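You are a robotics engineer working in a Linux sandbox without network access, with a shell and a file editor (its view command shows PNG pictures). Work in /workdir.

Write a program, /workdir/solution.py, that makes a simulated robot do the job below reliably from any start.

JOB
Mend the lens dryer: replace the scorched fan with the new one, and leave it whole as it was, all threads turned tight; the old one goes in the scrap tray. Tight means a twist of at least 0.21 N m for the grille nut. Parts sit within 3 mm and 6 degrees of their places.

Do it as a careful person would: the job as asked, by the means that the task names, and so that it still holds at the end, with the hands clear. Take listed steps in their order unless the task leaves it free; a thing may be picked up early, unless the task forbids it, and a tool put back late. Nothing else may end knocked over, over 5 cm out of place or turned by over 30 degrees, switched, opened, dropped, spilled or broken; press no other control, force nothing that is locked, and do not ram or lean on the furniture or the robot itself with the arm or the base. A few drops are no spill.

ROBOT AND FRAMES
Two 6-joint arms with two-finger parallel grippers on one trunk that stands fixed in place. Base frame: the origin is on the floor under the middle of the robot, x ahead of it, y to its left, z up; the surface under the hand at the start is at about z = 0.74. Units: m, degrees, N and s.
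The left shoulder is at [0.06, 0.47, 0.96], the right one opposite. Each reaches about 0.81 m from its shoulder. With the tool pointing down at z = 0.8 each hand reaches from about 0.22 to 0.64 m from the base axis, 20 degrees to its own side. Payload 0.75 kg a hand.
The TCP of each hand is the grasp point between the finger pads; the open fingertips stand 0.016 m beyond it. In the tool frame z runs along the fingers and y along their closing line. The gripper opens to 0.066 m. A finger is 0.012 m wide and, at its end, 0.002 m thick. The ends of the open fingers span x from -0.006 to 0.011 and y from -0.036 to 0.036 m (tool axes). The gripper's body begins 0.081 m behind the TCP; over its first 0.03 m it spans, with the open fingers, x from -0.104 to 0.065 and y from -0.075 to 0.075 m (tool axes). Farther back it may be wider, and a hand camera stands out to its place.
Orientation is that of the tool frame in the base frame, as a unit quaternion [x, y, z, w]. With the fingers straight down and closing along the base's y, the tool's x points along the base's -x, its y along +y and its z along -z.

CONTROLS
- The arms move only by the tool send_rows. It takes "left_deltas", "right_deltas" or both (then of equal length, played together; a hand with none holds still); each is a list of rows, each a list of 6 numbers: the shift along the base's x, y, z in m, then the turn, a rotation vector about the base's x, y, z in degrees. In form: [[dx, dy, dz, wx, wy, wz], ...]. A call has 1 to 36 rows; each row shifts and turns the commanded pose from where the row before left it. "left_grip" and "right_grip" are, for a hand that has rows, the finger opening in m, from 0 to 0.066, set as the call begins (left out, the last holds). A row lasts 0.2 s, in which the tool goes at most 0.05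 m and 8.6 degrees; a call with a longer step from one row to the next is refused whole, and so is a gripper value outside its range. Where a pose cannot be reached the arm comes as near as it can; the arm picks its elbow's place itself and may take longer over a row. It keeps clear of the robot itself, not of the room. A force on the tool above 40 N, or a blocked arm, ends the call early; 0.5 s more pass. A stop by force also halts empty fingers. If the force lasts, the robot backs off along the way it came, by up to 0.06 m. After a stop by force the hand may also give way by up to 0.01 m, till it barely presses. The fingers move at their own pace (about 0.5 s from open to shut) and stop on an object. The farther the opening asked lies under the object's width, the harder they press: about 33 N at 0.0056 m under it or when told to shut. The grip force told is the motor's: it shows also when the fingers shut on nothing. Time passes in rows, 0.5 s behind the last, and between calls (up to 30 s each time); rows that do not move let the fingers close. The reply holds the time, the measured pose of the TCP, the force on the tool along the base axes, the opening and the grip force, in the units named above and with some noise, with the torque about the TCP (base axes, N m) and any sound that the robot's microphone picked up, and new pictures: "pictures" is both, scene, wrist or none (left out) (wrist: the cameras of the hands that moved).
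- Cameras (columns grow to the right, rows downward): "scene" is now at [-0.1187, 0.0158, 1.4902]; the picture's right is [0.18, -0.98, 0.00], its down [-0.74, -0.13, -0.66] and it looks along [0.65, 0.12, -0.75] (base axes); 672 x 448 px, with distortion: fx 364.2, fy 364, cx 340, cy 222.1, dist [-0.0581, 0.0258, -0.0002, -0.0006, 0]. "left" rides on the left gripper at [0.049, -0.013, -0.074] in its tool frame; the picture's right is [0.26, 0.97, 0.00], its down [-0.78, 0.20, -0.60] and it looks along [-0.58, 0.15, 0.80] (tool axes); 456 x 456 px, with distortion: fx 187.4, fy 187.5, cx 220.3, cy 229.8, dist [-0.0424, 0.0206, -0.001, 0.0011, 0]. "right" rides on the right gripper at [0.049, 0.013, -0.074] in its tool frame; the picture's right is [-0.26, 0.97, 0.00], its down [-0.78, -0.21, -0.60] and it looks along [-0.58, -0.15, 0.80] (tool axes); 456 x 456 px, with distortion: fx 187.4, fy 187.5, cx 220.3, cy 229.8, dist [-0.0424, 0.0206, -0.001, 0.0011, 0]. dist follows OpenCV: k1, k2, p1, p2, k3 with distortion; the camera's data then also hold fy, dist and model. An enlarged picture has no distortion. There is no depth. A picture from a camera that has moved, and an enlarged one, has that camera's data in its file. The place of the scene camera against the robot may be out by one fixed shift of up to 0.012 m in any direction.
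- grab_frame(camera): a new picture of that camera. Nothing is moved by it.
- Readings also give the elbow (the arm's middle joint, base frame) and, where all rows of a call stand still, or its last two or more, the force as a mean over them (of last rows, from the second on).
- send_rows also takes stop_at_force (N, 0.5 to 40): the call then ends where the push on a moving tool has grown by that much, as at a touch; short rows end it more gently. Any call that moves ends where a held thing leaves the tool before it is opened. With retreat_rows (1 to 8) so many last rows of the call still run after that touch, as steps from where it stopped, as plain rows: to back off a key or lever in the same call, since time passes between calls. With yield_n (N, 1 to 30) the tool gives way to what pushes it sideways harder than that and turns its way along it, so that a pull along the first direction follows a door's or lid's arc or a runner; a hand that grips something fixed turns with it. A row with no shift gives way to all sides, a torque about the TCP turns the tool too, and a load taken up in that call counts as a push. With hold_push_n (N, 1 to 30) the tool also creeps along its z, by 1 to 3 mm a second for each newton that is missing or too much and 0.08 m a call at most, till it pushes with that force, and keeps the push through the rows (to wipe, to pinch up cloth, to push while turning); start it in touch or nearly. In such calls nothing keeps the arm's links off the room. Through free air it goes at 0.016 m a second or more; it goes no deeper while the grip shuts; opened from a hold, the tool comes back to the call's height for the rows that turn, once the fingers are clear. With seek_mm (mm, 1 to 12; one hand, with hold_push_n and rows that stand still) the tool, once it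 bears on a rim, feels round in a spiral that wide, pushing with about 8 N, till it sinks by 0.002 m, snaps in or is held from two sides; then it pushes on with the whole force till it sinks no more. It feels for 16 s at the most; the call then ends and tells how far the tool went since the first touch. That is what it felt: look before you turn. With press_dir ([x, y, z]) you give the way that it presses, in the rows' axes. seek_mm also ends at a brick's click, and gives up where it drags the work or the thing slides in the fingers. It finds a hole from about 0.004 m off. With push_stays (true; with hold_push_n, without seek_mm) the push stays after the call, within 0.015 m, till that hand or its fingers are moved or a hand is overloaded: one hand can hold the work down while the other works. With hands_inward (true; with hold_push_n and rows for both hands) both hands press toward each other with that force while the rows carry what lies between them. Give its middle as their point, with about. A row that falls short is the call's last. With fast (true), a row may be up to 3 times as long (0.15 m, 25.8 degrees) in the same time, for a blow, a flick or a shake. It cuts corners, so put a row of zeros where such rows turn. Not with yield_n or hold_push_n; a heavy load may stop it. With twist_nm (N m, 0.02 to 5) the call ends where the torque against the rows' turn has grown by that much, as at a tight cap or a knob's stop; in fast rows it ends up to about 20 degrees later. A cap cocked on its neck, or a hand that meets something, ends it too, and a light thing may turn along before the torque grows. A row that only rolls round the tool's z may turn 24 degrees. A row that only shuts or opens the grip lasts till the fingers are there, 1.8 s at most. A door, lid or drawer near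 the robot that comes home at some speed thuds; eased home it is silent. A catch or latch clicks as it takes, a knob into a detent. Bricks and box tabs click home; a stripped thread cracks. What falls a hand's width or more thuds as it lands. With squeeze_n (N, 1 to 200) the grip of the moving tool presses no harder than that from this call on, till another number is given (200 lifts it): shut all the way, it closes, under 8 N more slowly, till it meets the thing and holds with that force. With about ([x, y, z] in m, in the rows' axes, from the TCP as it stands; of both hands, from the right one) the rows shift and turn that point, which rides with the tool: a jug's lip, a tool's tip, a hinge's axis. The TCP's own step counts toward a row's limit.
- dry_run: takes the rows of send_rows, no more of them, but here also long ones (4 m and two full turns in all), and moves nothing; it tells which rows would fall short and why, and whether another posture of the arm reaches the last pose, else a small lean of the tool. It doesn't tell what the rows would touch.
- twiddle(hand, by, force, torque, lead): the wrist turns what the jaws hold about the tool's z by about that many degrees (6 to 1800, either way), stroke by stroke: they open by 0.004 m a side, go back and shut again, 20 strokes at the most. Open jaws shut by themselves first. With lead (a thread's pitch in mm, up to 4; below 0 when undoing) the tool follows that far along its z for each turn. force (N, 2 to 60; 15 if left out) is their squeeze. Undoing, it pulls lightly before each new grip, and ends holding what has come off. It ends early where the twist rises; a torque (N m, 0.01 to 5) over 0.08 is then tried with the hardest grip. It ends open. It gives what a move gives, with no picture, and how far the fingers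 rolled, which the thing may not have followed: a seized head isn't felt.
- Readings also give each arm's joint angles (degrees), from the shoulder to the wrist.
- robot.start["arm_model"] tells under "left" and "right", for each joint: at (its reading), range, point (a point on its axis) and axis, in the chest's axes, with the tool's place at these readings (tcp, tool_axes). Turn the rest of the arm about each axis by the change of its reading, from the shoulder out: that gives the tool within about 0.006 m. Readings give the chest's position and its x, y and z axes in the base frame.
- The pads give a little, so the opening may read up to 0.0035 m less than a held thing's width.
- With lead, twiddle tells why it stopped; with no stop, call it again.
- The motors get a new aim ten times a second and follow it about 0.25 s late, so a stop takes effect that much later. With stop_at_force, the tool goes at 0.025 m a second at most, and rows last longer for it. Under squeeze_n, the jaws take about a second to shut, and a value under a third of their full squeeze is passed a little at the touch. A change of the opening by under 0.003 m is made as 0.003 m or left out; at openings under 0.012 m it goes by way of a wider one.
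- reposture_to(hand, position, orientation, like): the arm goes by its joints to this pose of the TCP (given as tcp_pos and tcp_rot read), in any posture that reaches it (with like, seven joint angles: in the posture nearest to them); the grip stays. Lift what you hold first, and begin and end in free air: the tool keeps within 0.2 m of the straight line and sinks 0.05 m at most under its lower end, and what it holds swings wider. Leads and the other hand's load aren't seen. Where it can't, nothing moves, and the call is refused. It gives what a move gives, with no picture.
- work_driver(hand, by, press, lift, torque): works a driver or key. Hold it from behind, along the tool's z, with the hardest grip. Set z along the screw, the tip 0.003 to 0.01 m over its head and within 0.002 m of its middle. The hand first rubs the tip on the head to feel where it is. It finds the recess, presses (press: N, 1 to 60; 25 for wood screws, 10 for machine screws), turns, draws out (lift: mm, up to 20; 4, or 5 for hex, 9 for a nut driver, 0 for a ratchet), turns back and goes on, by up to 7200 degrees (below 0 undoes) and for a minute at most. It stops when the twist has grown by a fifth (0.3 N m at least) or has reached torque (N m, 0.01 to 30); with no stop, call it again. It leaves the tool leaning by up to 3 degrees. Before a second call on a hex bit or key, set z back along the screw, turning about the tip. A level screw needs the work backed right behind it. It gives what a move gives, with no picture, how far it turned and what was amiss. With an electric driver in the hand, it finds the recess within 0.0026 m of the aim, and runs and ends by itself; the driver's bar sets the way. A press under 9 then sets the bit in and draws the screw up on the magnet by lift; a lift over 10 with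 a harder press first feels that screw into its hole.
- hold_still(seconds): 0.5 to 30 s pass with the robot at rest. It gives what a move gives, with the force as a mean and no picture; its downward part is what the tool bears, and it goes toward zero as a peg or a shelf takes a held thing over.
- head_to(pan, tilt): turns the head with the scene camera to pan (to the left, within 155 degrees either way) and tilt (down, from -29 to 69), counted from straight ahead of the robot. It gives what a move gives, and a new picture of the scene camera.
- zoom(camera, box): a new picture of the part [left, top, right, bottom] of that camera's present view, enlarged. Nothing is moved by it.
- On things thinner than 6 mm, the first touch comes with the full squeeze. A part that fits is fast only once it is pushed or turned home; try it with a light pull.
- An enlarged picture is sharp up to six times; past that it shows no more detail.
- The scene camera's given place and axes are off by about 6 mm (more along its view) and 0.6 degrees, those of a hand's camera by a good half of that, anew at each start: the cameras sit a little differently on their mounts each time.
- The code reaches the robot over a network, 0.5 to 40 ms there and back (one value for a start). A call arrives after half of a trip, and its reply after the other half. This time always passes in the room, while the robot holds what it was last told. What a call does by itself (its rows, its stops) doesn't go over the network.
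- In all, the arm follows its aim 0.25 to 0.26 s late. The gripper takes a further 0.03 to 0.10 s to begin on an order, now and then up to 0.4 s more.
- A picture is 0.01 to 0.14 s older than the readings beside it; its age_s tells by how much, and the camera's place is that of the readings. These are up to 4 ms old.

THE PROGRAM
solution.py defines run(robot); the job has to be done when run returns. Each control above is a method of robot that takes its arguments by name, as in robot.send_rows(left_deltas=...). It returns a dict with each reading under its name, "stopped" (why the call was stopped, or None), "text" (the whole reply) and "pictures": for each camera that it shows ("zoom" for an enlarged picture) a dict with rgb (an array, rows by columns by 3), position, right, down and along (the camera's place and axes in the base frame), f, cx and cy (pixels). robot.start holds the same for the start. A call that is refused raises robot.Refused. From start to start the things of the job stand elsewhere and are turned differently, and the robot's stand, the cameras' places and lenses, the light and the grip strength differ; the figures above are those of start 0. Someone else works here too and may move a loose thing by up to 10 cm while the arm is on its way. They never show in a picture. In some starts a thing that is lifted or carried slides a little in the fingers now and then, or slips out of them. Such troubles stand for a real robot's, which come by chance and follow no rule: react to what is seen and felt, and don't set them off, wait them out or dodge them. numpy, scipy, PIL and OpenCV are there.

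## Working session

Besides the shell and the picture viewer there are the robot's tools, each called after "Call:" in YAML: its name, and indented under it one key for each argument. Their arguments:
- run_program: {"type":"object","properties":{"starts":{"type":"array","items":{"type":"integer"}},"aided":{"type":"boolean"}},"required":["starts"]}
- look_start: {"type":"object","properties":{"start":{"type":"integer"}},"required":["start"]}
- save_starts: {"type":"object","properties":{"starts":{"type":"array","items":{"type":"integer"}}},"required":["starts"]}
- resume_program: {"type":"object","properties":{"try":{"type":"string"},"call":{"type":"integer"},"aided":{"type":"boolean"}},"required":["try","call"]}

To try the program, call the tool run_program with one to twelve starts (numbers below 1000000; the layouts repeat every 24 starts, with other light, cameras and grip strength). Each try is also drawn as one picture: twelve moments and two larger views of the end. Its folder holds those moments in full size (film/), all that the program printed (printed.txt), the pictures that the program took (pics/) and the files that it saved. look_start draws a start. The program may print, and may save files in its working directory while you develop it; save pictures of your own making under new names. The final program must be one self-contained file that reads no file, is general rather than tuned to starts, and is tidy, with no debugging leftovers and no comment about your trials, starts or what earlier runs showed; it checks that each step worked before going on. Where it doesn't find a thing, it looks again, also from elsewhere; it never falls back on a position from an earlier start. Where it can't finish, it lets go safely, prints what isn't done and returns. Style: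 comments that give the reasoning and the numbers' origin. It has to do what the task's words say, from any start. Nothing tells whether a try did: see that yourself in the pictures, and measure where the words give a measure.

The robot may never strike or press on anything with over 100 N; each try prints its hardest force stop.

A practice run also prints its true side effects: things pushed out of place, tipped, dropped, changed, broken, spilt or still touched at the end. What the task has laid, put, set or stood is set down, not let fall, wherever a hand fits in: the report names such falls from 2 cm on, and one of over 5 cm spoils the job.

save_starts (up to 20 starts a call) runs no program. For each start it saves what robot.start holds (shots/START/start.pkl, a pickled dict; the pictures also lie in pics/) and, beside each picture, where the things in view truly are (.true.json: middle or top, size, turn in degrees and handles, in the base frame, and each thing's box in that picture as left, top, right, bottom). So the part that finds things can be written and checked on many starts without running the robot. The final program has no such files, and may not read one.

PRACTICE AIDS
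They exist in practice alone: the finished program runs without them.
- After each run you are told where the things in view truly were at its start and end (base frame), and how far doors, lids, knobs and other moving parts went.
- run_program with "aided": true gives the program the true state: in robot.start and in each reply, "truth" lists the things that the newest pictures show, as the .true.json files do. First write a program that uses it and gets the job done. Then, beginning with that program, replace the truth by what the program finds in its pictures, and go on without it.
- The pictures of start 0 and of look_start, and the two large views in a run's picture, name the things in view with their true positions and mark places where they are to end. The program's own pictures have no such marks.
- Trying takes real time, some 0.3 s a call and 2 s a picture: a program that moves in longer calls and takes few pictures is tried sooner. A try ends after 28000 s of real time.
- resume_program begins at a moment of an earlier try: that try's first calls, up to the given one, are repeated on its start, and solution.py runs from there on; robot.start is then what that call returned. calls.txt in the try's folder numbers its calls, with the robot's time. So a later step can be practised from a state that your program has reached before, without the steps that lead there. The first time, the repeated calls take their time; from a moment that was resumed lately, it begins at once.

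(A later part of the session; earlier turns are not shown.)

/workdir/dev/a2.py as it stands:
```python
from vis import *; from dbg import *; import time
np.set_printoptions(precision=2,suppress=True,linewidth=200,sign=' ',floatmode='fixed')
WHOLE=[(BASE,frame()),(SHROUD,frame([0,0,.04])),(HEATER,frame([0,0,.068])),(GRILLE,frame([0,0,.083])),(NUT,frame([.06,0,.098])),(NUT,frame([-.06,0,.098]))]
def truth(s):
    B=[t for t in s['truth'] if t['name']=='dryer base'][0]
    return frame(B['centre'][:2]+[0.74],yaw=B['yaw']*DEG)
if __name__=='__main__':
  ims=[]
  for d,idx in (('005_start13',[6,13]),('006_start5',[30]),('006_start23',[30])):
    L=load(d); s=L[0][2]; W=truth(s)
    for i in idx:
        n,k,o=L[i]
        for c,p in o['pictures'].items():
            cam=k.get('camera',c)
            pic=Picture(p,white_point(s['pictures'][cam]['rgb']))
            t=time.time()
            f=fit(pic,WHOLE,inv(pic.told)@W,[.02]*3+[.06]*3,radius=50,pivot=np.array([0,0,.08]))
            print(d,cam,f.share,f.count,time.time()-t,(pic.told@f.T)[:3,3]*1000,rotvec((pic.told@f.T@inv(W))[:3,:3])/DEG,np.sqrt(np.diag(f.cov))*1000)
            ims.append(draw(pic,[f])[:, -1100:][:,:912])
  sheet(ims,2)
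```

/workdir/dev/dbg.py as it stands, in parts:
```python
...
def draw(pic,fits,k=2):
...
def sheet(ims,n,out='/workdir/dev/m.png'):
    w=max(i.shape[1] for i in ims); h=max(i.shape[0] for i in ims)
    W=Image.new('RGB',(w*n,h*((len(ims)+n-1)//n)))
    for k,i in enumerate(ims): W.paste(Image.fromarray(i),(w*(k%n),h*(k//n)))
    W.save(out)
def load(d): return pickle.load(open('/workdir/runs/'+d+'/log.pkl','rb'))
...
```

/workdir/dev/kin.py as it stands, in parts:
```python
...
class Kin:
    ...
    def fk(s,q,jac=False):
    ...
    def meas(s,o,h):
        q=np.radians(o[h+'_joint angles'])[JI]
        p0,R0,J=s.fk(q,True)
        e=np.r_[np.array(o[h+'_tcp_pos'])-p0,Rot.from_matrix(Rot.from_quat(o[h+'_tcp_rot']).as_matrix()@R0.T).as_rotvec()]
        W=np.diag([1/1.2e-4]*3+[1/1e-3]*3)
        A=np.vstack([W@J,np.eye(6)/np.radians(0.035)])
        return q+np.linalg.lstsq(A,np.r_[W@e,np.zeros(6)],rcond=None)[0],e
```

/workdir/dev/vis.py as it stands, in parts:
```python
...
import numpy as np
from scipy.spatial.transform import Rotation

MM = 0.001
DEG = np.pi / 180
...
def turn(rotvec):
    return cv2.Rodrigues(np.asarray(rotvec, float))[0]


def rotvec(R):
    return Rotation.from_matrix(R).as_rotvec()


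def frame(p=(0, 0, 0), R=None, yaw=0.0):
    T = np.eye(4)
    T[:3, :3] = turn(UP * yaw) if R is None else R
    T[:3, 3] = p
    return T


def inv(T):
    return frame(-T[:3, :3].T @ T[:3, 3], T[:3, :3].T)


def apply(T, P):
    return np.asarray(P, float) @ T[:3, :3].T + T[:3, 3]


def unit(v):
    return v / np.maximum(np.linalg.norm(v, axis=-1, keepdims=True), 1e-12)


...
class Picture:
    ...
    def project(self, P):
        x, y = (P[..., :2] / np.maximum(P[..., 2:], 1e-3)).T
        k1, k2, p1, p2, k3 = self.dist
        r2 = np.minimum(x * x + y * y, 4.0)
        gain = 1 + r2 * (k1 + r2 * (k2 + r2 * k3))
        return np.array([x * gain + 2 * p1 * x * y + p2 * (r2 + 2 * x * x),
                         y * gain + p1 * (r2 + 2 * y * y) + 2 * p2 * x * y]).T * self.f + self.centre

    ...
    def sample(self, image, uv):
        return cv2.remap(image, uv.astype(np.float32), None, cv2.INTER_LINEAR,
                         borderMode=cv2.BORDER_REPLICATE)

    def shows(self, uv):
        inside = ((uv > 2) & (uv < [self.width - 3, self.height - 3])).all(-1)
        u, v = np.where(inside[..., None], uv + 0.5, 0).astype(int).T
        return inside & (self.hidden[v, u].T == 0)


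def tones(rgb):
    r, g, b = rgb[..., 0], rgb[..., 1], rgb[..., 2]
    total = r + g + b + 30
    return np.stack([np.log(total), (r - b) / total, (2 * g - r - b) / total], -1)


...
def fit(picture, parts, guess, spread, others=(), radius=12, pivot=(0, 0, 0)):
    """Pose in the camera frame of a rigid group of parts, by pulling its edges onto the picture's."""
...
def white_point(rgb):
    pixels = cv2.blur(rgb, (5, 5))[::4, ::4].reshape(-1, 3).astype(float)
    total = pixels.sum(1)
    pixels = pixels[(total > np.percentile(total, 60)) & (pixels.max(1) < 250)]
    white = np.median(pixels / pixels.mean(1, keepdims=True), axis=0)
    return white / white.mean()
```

```bash
cd /workdir; cut -d']' -f1,3 runs/008*/printed.txt | head -102 | tr -s ' ' | tr -d ',[]'
```

```text
0 0.00 -0.05 0.00 0.02 0.02 -0.08 -0.09 -1.6 0.1 0.4
0 0.00 -0.06 0.01 0.02 0.02 -0.08 -0.09 -1.1 -1.4 0.3
0 0.00 -0.06 0.02 0.02 0.02 -0.09 -0.09 -1.2 -0.4 0.0
0 0.00 -0.07 0.03 0.02 0.01 -0.09 -0.09 -1.7 -0.3 1.5
4 0.08 -0.07 0.06 0.00 0.01 -0.08 -0.09 -2.2 -1.3 1.5
4 0.16 -0.08 0.06 -0.02 0.01 -0.09 -0.10 -1.3 -0.5 1.3
4 0.24 -0.08 0.07 -0.02 0.01 -0.09 -0.10 -0.1 -0.7 1.7
4 0.32 -0.11 0.21 -0.01 0.09 0.41 -0.21 -7.4 -4.5 -0.3
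4 0.40 -0.11 0.30 -0.10 0.09 0.50 -0.21 -4.9 -3.0 1.0
4 0.48 -0.12 0.29 -0.08 0.09 0.43 -0.22 -2.6 -2.4 1.2
4 0.56 -0.13 0.30 -0.09 0.09 0.42 -0.22 -3.2 -0.7 1.3
4 0.48 -0.13 0.30 -0.09 0.09 0.42 -0.22 -2.8 -1.6 -0.3
4 0.40 -0.13 0.30 -0.09 0.09 0.42 -0.22 -2.1 -2.5 0.2
4 0.32 -0.13 0.30 -0.09 0.09 0.42 -0.22 -4.4 -3.5 0.3
4 0.24 -0.12 0.33 -0.18 -0.11 0.50 -0.20 -4.5 -4.1 0.8
4 0.16 -0.12 0.33 -0.19 -0.12 0.50 -0.20 -4.9 -4.3 0.6
4 0.08 -0.12 0.33 -0.20 -0.12 0.49 -0.20 -5.2 -4.6 0.2
4 0.00 -0.12 0.34 -0.20 -0.00 0.06 -0.21 -2.5 -1.6 0.3
4 -0.08 -0.11 0.35 -0.21 0.00 0.05 -0.21 -3.1 -2.4 0.5
4 -0.16 -0.12 0.37 -0.26 -0.00 0.08 -0.21 -4.2 -3.0 1.3
4 -0.24 -0.12 0.40 -0.29 -0.00 0.09 -0.21 -3.4 -2.3 0.7
4 -0.32 -0.13 0.40 -0.30 -0.00 0.08 -0.21 -6.1 -3.5 0.9
4 -0.40 -0.16 0.38 -0.30 0.02 -0.30 -0.19 -3.9 -1.1 0.9
4 -0.32 -0.15 0.40 -0.30 -0.00 -0.20 -0.21 -4.1 -3.0 0.5
4 -0.24 -0.14 0.39 -0.30 -0.00 -0.20 -0.21 -3.9 -2.8 -0.2
4 -0.16 -0.15 0.40 -0.30 -0.00 -0.20 -0.21 -2.9 -2.5 -0.1
4 -0.08 -0.15 0.40 -0.30 -0.00 -0.20 -0.21 -2.8 -1.8 0.9
4 0.00 -0.15 0.40 -0.31 -0.01 -0.21 -0.22 1.4 2.2 0.6
3 0.08 -0.15 0.40 -0.30 -0.01 -0.20 -0.22 1.4 1.0 0.8
3 0.16 -0.15 0.41 -0.29 -0.01 -0.21 -0.22 0.7 1.3 0.2
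3 0.24 -0.16 0.42 -0.30 0.00 -0.19 -0.22 -0.6 -1.1 -0.6
3 0.32 -0.15 0.41 -0.29 0.00 -0.18 -0.22 -0.7 -0.2 -0.1
3 0.40 -0.17 0.45 -0.30 0.32 -0.21 -0.22 1.3 0.3 1.0
3 0.48 -0.17 0.44 -0.29 0.29 -0.11 -0.22 -1.0 -0.2 -0.9
3 0.56 -0.17 0.45 -0.29 0.29 -0.12 -0.22 -0.9 -1.2 0.3
3 0.48 -0.17 0.45 -0.29 0.29 -0.12 -0.22 0.3 -0.9 0.3
3 0.40 -0.17 0.45 -0.29 0.29 -0.12 -0.22 -2.3 -1.7 1.3
3 0.32 -0.17 0.46 -0.29 0.29 -0.12 -0.22 -1.9 -1.6 0.0
3 0.24 -0.18 0.45 -0.28 0.29 -0.12 -0.22 -1.4 -1.7 0.8
3 0.16 -0.18 0.45 -0.28 0.29 -0.12 -0.22 -1.2 -0.9 0.1
3 0.08 -0.18 0.46 -0.28 0.29 -0.12 -0.22 -1.5 -1.2 0.5
3 0.00 -0.18 0.46 -0.28 0.29 -0.12 -0.22 -0.3 -0.8 0.1
3 -0.08 -0.19 0.45 -0.27 0.29 -0.01 -0.22 -3.7 -2.2 0.5
3 -0.16 -0.20 0.45 -0.28 0.29 -0.01 -0.22 -3.4 -2.5 -0.1
3 -0.24 -0.20 0.48 -0.33 -0.32 -0.02 -0.21 -2.3 -2.0 0.7
3 -0.32 -0.20 0.48 -0.33 -0.32 -0.02 -0.21 0.2 -1.2 0.6
3 -0.40 -0.21 0.48 -0.33 -0.30 -0.02 -0.18 -1.8 -1.3 1.3
3 -0.32 -0.21 0.48 -0.33 -0.30 -0.02 -0.18 -1.1 -0.3 1.8
3 -0.24 -0.21 0.49 -0.33 -0.30 -0.03 -0.18 -2.5 -2.6 -0.6
3 -0.16 -0.21 0.49 -0.33 -0.30 -0.03 -0.18 -2.1 -1.1 0.2
3 -0.08 -0.21 0.49 -0.31 -0.01 -0.01 -0.27 -2.5 -2.0 0.2
3 0.00 -0.21 0.49 -0.31 -0.01 -0.01 -0.27 -0.2 -0.1 0.1
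0 0.08 -0.21 0.49 -0.31 -0.01 -0.01 -0.27 0.3 0.8 0.2
0 0.16 -0.21 0.49 -0.31 -0.01 -0.01 -0.27 0.2 1.1 -0.4
0 0.24 -0.21 0.50 -0.31 -0.01 -0.02 -0.27 0.4 0.2 1.2
0 0.32 -0.20 0.51 -0.32 0.00 0.08 -0.27 -2.3 -2.4 0.3
0 0.40 -0.20 0.51 -0.32 0.00 0.08 -0.27 -2.2 -1.4 -0.5
0 0.48 -0.16 0.52 -0.37 0.01 0.51 -0.29 -4.8 -4.3 -0.6
0 0.56 -0.06 0.52 -0.38 -0.00 0.52 -0.27 -4.0 -3.7 0.5
0 0.48 -0.05 0.51 -0.38 -0.02 0.50 -0.30 -5.8 -5.2 0.6
0 0.40 -0.04 0.52 -0.39 -0.02 0.50 -0.30 -4.3 -3.8 1.1
0 0.32 -0.04 0.51 -0.40 -0.02 0.50 -0.30 -7.1 -5.2 -0.9
0 0.24 -0.03 0.51 -0.40 -0.01 0.10 -0.29 -0.2 -0.2 1.0
0 0.16 -0.03 0.52 -0.40 -0.01 0.10 -0.29 -1.8 0.1 0.6
0 0.08 -0.02 0.53 -0.43 -0.02 0.06 -0.29 2.0 1.1 0.8
0 0.00 -0.03 0.53 -0.40 -0.02 -0.01 -0.29 1.0 2.6 1.2
0 -0.08 -0.06 0.52 -0.40 0.02 -0.01 -0.41 -2.3 -1.7 0.8
0 -0.16 -0.09 0.52 -0.38 0.02 0.20 -0.42 -4.4 -3.1 -0.7
0 -0.24 -0.09 0.52 -0.37 -0.00 0.21 -0.41 -4.8 -2.8 0.8
0 -0.32 -0.17 0.52 -0.39 0.00 0.21 -0.41 -3.3 -2.5 0.8
0 -0.40 -0.22 0.54 -0.42 -0.00 0.21 -0.39 -3.8 -2.4 1.0
0 -0.32 -0.24 0.57 -0.48 0.02 0.24 -0.40 -4.2 -3.2 0.8
0 -0.24 -0.25 0.57 -0.48 0.01 0.24 -0.40 -3.2 -1.5 0.2
0 -0.16 -0.26 0.58 -0.49 0.01 0.31 -0.40 -4.1 -3.0 -0.1
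0 -0.08 -0.25 0.58 -0.49 0.02 0.33 -0.40 -5.5 -4.3 -0.4
0 0.00 -0.26 0.58 -0.50 0.02 0.32 -0.40 -6.1 -4.6 -0.1
1 0.15 -0.25 0.59 -0.50 0.02 0.09 -0.40 -2.4 -2.2 0.8
1 0.30 -0.25 0.60 -0.52 0.02 0.07 -0.40 -0.5 -1.2 2.5
1 0.45 -0.25 0.61 -0.50 0.01 -0.10 -0.40 1.9 2.6 2.7
1 0.60 -0.28 0.81 -0.52 -0.10 0.08 -0.40 -3.2 -3.1 0.5
1 0.75 -0.27 0.83 -0.51 -0.09 0.08 -0.40 -1.2 0.0 2.3
1 0.90 -0.28 0.92 -0.48 0.01 0.01 -0.41 1.5 1.7 3.3
1 1.05 -0.27 0.93 -0.30 0.02 -0.20 -0.41 1.4 1.5 1.6
1 1.20 -0.27 1.33 -0.27 -0.17 -0.00 -0.39 -4.1 -4.2 0.5
1 1.05 -0.28 1.37 -0.30 -0.17 0.10 -0.39 -6.0 -4.9 0.4
1 0.90 -0.24 1.41 -0.32 -0.18 0.28 -0.38 -5.2 -5.1 0.3
1 0.75 -0.24 1.42 -0.30 -0.11 -0.02 -0.39 0.7 1.6 0.7
1 0.60 -0.23 1.42 -0.31 -0.10 0.07 -0.39 1.4 2.0 -1.3
1 0.45 -0.23 1.41 -0.32 -0.09 0.17 -0.39 1.3 1.7 -0.6
1 0.30 -0.23 1.39 -0.31 -0.09 0.19 -0.39 -0.2 -1.7 -1.6
1 0.15 -0.24 1.38 -0.31 -0.08 0.08 -0.39 0.2 -0.3 -1.7
1 0.00 -0.23 1.38 -0.31 -0.07 0.08 -0.39 2.5 1.9 -2.6
1 -0.15 -0.24 1.38 -0.39 -0.09 0.40 -0.39 -3.4 -2.9 -2.7
1 -0.30 -0.24 1.26 -0.37 -0.03 -0.01 -0.39 6.9 5.8 -1.7
1 -0.45 -0.24 1.25 -0.37 -0.03 -0.00 -0.39 4.6 4.2 -2.4
1 -0.60 -0.24 1.22 -0.39 -0.02 0.32 -0.39 0.0 -0.3 -3.9
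1 -0.75 -0.23 1.17 -0.41 -0.00 0.31 -0.39 1.5 2.3 -2.6
1 -0.90 -0.25 1.00 -0.40 0.01 0.38 -0.40 0.8 1.7 -3.7
2 0.15 -0.21 0.88 -0.48 0.00 0.33 -0.39 5.8 4.3 -1.8
2 0.30 -0.25 0.80 -0.45 0.02 0.13 -0.40 7.2 6.1 -1.4
2 0.45 -0.24 0.70 -0.30 0.02 -0.01 -0.40 8.8 7.1 -1.0
2 0.60 -0.26 0.62 -0.09 0.10 0.09 -0.41 4.4 4.4 -2.4
```

```bash
cd /workdir/dev; cat >> vis.py <<'E'


FINGER = np.array([[14.73, 17.65, -20], [7.61, 1.96, 16], [7.61, -0.1, 16], [-2.23, -0.1, 16], [-22.6, 5.59, -40]]) * MM


def finger_edges(width):
    points, ahead, sides = [], [], []
    for side in (-1, 1):
        corners = (FINGER + [0, width / 2, 0]) * [1, side, 1]
        for a, b, count in ((0, 1, 24), (2, 3, 8), (3, 4, 32)):
            share = np.linspace(0.1, 0.9, count)[:, None]
            points.append(corners[a] + share * (corners[b] - corners[a]))
            ahead.append(points[-1] + 0.01 * side * (corners[b] - corners[a]))
    return np.vstack(points), np.vstack(ahead)


def fit_mount(shots, told):
    """The camera's pose in the tool frame, from the dark fingers' outline in (picture, opening) shots."""
    def seen(picture, width, mount):
        uv, ahead = (picture.project(apply(inv(mount), P)) for P in finger_edges(width))
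        along = unit(ahead - uv)
        return uv, np.c_[-along[:, 1], along[:, 0]]

    picture, width = shots[0]
    grid = np.arange(-12, 12.1, 1.2) * MM
    shifts = np.stack(np.meshgrid(grid, grid, grid), -1).reshape(-1, 3)
    P = apply(inv(told), finger_edges(width)[0][::2, None] - shifts)
    uv, normal = picture.project(P), 2.5 * seen(picture, width, told)[1][::2, None]
    light = picture.tones[..., 0]
    score = np.clip(picture.sample(light, uv + normal) - picture.sample(light, uv - normal), 0, 0.8).mean(0)
    x = np.r_[shifts[score.argmax()], np.zeros(3)]
    mount = lambda x: frame(told[:3, 3] + x[:3], turn(x[3:]) @ told[:3, :3])
    for reach in (8, 4, 3):
        found = []
        for picture, width in shots:
            uv, normal = seen(picture, width, mount(x))
            s = np.arange(-reach - 2, reach + 3)
            light = picture.sample(picture.smooth, uv[:, None] + s[:, None] * normal[:, None]).sum(-1)
            rise = light[:, 2:] - light[:, :-2]
            rows, k = np.arange(len(uv)), rise[:, 1:-1].argmax(1) + 1
            a, b, c = rise[rows, k - 1], rise[rows, k], rise[rows, k + 1]
            offset = s[k + 1] + np.clip((a - c) / (2 * (a - 2 * b + c) - 1e-6), -1, 1)
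            found.append((uv + offset[:, None] * normal, normal, (b > 40) & picture.shows(uv)))

        def misses(x):
            out = [((seen(*shot, mount(x))[0] - uv) * normal).sum(1)[ok] for shot, (uv, normal, ok) in zip(shots, found)]
            return np.concatenate(out + [x[:3] / (4 * MM), x[3:] / (0.35 * DEG)])
        result = least_squares(misses, x, loss="cauchy", x_scale=MM)
        x = result.x
    return mount(x), (np.abs(result.fun) < 1).sum()
E
sed -i 's/^from scipy.spatial.transform import Rotation/from scipy.optimize import least_squares\n&/' vis.py
cat > a6.py <<'E'
from a2 import *; from kin import Kin,rot
X=[]
for st in range(24):
    s=pickle.load(open(f'../shots/{st}/start.pkl','rb'))
    for h in ('left','right'):
        K=Kin(s['arm_model'][h]); pic=Picture(s['pictures'][h]); told=inv(frame(*K.fk(K.at)))@pic.told
        t=time.time(); m,n=fit_mount([(pic,s[h+'_width'])],told)
        x=np.r_[(m-told)[:3,3]*1000,rotvec(m[:3,:3]@told[:3,:3].T)/DEG,told[:3,3]*1000]
        if st<8: print(st,h,x,n,'%.2f'%(time.time()-t))
        if n>90: X.append(x)
print(len(X),np.mean(X,0),np.std(X,0))
E
python3 a6.py
```

```text
0 left [ -0.05  -3.90   1.74  -0.23   0.04   0.05  46.96 -12.86 -73.97] 111 0.11
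0 right [ -5.40   0.47   0.88   0.09  -0.12   0.02  49.07  12.57 -74.06] 122 0.07
1 left [ -5.98   2.60   3.17  -0.43  -0.22  -0.86  50.11 -13.01 -74.02] 102 0.10
1 right [ -1.22  -1.00   4.76  -0.21  -0.04   0.15  48.29  13.19 -73.89] 123 0.07
2 left [  1.98  -2.66  -7.79  -0.16  -0.03  -0.20  48.56 -11.30 -73.89] 130 0.08
2 right [ -7.04  -2.60   6.49  -0.02   0.04   0.20  48.35  12.36 -73.71] 129 0.06
3 left [ -2.60  -1.35   3.36  -0.16  -0.09   0.11  49.80 -12.99 -73.96] 106 0.07
3 right [  1.09   3.71  -1.24   0.24  -0.18  -0.05  48.27  13.10 -74.04] 121 0.07
4 left [ -1.38   2.11   0.68  -0.01   0.03  -0.29  47.45 -12.26 -73.96] 127 0.06
4 right [  3.27  -6.00  -4.93   0.10   0.04  -0.04  49.15  12.69 -73.79] 130 0.06
5 left [ -6.20  -0.04   3.95  -0.12  -0.05  -0.42  47.69 -11.81 -73.93] 129 0.07
5 right [ -4.17   0.01  -0.50   0.07   0.02  -0.07  48.77  12.65 -74.02] 133 0.07
6 left [  0.61   0.86   5.06   0.09   0.20   0.11  48.68 -11.59 -73.94] 121 0.07
6 right [ -2.21   3.05  -0.63   0.15   0.12  -0.06  48.20  12.64 -74.00] 124 0.07
7 left [  2.17  -2.94   2.54   0.00  -0.04  -0.10  47.43 -12.47 -73.79] 121 0.06
7 right [  1.67  -0.19  -3.08  -0.49   0.04   0.21  48.78  12.63 -73.93] 114 0.08
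48 [ -1.23   0.01   0.71  -0.05   0.02  -0.05  48.64   0.16 -73.93] [  2.92   2.50   3.54   0.18   0.11   0.22   0.78  12.65   0.10]
```

```bash
cd /workdir/dev; python3 - <<'E'
s=open('vis.py').read()
s=s.replace('[[14.73, 17.65, -20], [7.61, 1.96, 16], [7.61, -0.1, 16], [-2.23, -0.1, 16], [-22.6, 5.59, -40]]','[[15.73, 17.65, -20], [8.61, 1.96, 16], [8.61, -0.1, 16], [-1.23, -0.1, 16], [-21.6, 5.59, -40]]')
s+='''

FINGER_SHADE = np.vstack([np.array([[-23, 9, -68], [20, 60, -75], [34, 60, -48], [34, 22, -48], [20, 12, -30]]) * MM, FINGER,
                          np.array([[-26, 6, -52]]) * MM])


def hide_fingers(picture, mount, width):
    for side in (-1, 1):
        corners = (FINGER_SHADE + [0, width / 2, 0]) * [1, side, 1]
        outline = np.linspace(corners, np.roll(corners, -1, 0), 6, axis=1).reshape(-1, 3)
        uv = np.round(picture.project(apply(inv(mount), outline))).astype(np.int32)
        cv2.fillPoly(picture.hidden, [uv], 1)
        cv2.polylines(picture.hidden, [uv], True, 1, 5)
'''
open('vis.py','w').write(s)
E
cat > a7.py <<'E'
from a2 import *; from kin import Kin,rot
ims=[]; OUT=[]
for d in ('007_start1','007_start12'):
    L=load(d); s=L[0][2]; W=truth(s)
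    for h in ('left','right'):
        K=Kin(s['arm_model'][h]); wp=white_point(s['pictures'][h]['rgb'])
        obs=[o for n,k,o in L if h in o.get('pictures',{})]
        pics=[Picture(o['pictures'][h],wp) for o in obs]
        reads=[frame(o[h+'_tcp_pos'],Rotation.from_quat(o[h+'_tcp_rot']).as_matrix()) for o in obs]
        tolds=[inv(r)@p.told for r,p in zip(reads,pics)]
        print('told',tolds[0][:3,3]*1000,np.mean([t[:3,3] for t in tolds],0)*1000,np.std([t[:3,3] for t in tolds],0)*1000, 'fk err',np.std([K.meas(o,h)[1] for o in obs],0)*1000)
        m,n=fit_mount([(p,0.066) for p in pics[1:5]],tolds[1])
        rec=[]
        for o,p,r in zip(obs,pics,reads):
            hide_fingers(p,m,0.066)
            f=fit(p,WHOLE,inv(r@m)@W,[.02]*3+[.06]*3,radius=30,pivot=np.array([0,0,.08]))
            A=W@inv(f.T)@inv(m)
            if f.count>100:
                print(f.count,'%.2f'%f.share,(A-r)[:3,3]*1000,rotvec(A[:3,:3]@r[:3,:3].T)/DEG,r[:3,3],o[h+'_joint angles'][-1])
                rec.append((K.meas(o,h)[0],f.T,f.cov))
                if len(ims)<8 and len(rec)%3==0: ims.append(draw(p,[f],1))
        OUT.append((K,m,W,rec))
pickle.dump(OUT,open('a7.pkl','wb'))
L=load('006_start23'); s=L[0][2]; h='right'
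obs=[o for n,k,o in L if h in o.get('pictures',{})][1:5]; K=Kin(s['arm_model'][h])
m,n=fit_mount([(Picture(o['pictures'][h]),o[h+'_width']) for o in obs],inv(frame(*K.fk(K.at)))@Picture(s['pictures'][h]).told)
for o in obs:
    p=Picture(o['pictures'][h]); hide_fingers(p,m,o[h+'_width']); ims.append(draw(p,[],1))
sheet(ims,4)
E
python3 a7.py
```

```text
told [ 49.91 -13.11 -74.03] [ 48.93 -14.27 -73.97] [ 0.64  0.44  0.17] fk err [ 0.21  0.20  0.32  0.73  0.84  0.95]
299 0.90 [ 4.67 -1.45  2.17] [ 1.04 -1.23 -4.89] [ 0.32  0.15  1.06] 50.4
553 0.83 [ 0.52 -0.54 -2.90] [ 0.85 -1.53 -5.59] [ 0.37  0.25  0.93] -48.4
502 0.82 [ 0.07 -2.52 -1.46] [ 0.55 -2.06 -5.89] [ 0.26  0.18  0.89] -6.8
464 0.78 [ 0.74  0.20 -4.48] [ 0.24 -1.13 -5.64] [ 0.42  0.23  0.90] -70.4
403 0.70 [-3.26 -1.90 -0.52] [ 0.34 -1.94 -6.06] [ 0.23  0.15  0.80] 9.5
557 0.88 [ 0.04 -2.90  0.04] [ 0.63 -2.05 -5.61] [ 0.25  0.10  0.92] 19.5
408 0.68 [-1.65 -2.00 -5.72] [ 0.37 -0.97 -5.39] [ 0.47  0.24  0.87] -85.2
542 0.92 [-0.10 -3.18 -0.15] [ 0.61 -1.96 -5.32] [ 0.26  0.08  0.93] 22.6
499 0.82 [ 0.69 -1.01  0.38] [ 0.66 -1.79 -5.92] [ 0.26  0.20  0.91] -14.8
465 0.80 [ 1.69 -0.63 -0.70] [ 0.81 -1.37 -5.47] [ 0.38  0.14  0.94] -40.3
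544 0.83 [ 0.62 -2.74 -0.09] [ 0.37 -1.84 -5.95] [ 0.24  0.12  0.88] 16.8
426 0.88 [ 1.17 -1.87 -0.19] [ 1.00 -1.81 -5.16] [ 0.40  0.10  0.95] -46.8
446 0.94 [ 0.42 -2.20  1.11] [ 1.25 -1.91 -5.07] [ 0.35  0.09  0.97] -26.8
told [ 48.46  13.00 -73.84] [ 48.38  12.58 -73.95] [ 0.18  0.24  0.15] fk err [ 0.22  0.27  0.28  1.09  0.78  1.10]
437 0.97 [ 0.61  1.58  0.26] [-0.54 -0.66  2.29] [ 0.34 -0.10  0.98] 52.6
519 0.88 [-0.06 -0.38 -0.28] [-0.22 -0.55  2.76] [ 0.33 -0.27  0.90] -48.1
597 0.95 [-1.72  0.92  0.60] [-0.38 -0.91  2.25] [ 0.30 -0.18  0.92] -23.3
609 0.93 [-2.04 -0.02  1.29] [-0.25 -0.87  2.29] [ 0.28 -0.21  0.93] -24.3
467 0.82 [ 0.13  3.20 -1.54] [-0.15 -0.84  2.72] [ 0.28 -0.27  0.82] -28.6
489 0.86 [ 0.71  0.55 -2.42] [ 0.09 -0.72  2.80] [ 0.34 -0.27  0.87] -44.0
603 0.92 [-0.29 -0.91 -2.28] [-0.10 -0.21  2.44] [ 0.45 -0.27  0.89] -81.6
604 0.98 [-1.85  1.22  0.56] [-0.40 -1.05  2.18] [ 0.28 -0.16  0.94] -12.9
614 0.88 [-3.00  0.75 -0.40] [ 0.04 -1.33  2.24] [ 0.25 -0.18  0.90] -2.4
532 0.93 [ 0.47  0.26  0.40] [-0.59 -0.26  2.30] [ 0.44 -0.18  0.97] -63.9
524 0.99 [-1.66  1.67  1.05] [-0.59 -0.96  2.04] [ 0.33 -0.13  0.96] -13.7
496 0.90 [-0.96  1.13 -2.19] [ 0.07 -0.68  2.65] [ 0.36 -0.22  0.86] -46.1
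542 0.99 [-1.77  1.33  1.09] [-0.58 -0.98  2.06] [ 0.31 -0.14  0.96] -9.4
told [ 49.91 -13.26 -73.80] [ 48.49 -14.04 -73.92] [ 0.65  0.32  0.11] fk err [ 0.20  0.20  0.30  0.87  1.08  0.83]
333 0.89 [ 4.41  2.95  1.14] [ 1.34 -1.45 -0.06] [ 0.30  0.19  1.09] 49.3
416 0.63 [10.21  2.12 -4.65] [ 0.33 -1.63 -3.43] [ 0.28  0.30  0.81] -39.7
656 0.97 [ 1.94  5.12 -1.81] [ 0.23 -2.38 -1.17] [ 0.23  0.13  0.97] 24.5
372 0.80 [ 1.07  0.99  0.30] [ 1.71 -1.77 -0.22] [ 0.40  0.09  0.94] -55.1
499 0.75 [ 6.40  2.22 -2.73] [ 0.57 -1.03 -2.57] [ 0.30  0.27  0.84] -30.5
618 0.94 [-0.07  2.99 -0.29] [ 1.14 -1.80 -0.48] [ 0.31  0.21  0.95] -21.3
537 0.96 [ 1.79  1.40 -0.11] [ 1.21 -1.76 -0.65] [ 0.31  0.10  0.94] 1.2
590 0.87 [-0.02  2.87  0.18] [ 1.36 -1.41 -0.66] [ 0.35  0.24  0.91] -49.0
560 0.90 [ 1.40  1.48  0.44] [ 1.35 -1.68 -0.33] [ 0.32  0.13  0.96] -17.0
610 0.85 [ 2.71  3.32 -2.20] [ 0.89 -1.26 -1.53] [ 0.29  0.28  0.89] -40.3
605 0.84 [ 3.39  3.26 -2.49] [ 0.65 -0.99 -1.71] [ 0.30  0.30  0.88] -42.4
523 0.82 [ 0.15  5.06  0.31] [ 1.32 -0.64 -0.72] [ 0.40  0.31  0.91] -65.7
501 0.85 [ 0.60  3.00  1.25] [ 1.55 -1.00 -0.35] [ 0.41  0.21  0.93] -68.8
told [ 48.31  13.05 -73.97] [ 48.28  12.72 -73.89] [ 0.18  0.17  0.11] fk err [ 0.30  0.20  0.24  1.01  0.81  0.81]
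371 0.93 [ 3.42 -4.49  3.59] [-2.02  0.99 -0.59] [ 0.34 -0.10  0.98] 53.0
393 0.83 [ 1.42 -4.21 -2.76] [-0.68  0.52 -0.41] [ 0.23 -0.22  0.82] -10.6
518 0.96 [ 2.19 -4.74  3.09] [-1.88  0.19 -0.72] [ 0.26  0.01  0.95] 38.8
427 0.98 [ 2.63 -5.31  2.71] [-1.81  1.02 -0.56] [ 0.36  0.00  0.94] -2.3
574 0.89 [ 2.88 -5.68 -0.38] [-1.08 -0.02 -0.22] [ 0.25 -0.10  0.83] 18.1
603 0.89 [ 1.89 -6.03  1.42] [-1.21  0.76 -0.49] [ 0.26 -0.17  0.89] -3.8
498 0.87 [ 2.52 -9.75  1.61] [-0.54  1.49 -0.24] [ 0.31 -0.23  0.96] -36.7
522 0.73 [-2.73 -4.21 -1.92] [-0.42  1.62 -1.16] [ 0.46 -0.18  0.84] -72.1
489 0.96 [ 2.47 -4.91  2.73] [-1.83  0.54 -0.79] [ 0.32  0.03  0.92] 29.6
405 0.96 [ 2.69 -4.84  2.93] [-1.90  1.01 -0.50] [ 0.38 -0.02  0.94] -22.5
515 0.95 [ 2.42 -5.89  2.43] [-1.37  0.94 -0.35] [ 0.33 -0.09  0.93] -6.9
464 0.81 [ 0.66 -5.12 -2.46] [-0.23  1.50 -0.69] [ 0.37 -0.20  0.89] -37.5
513 0.83 [ 0.52 -7.67  0.46] [-0.69  1.06 -0.64] [ 0.30 -0.20  0.93] -19.8
```

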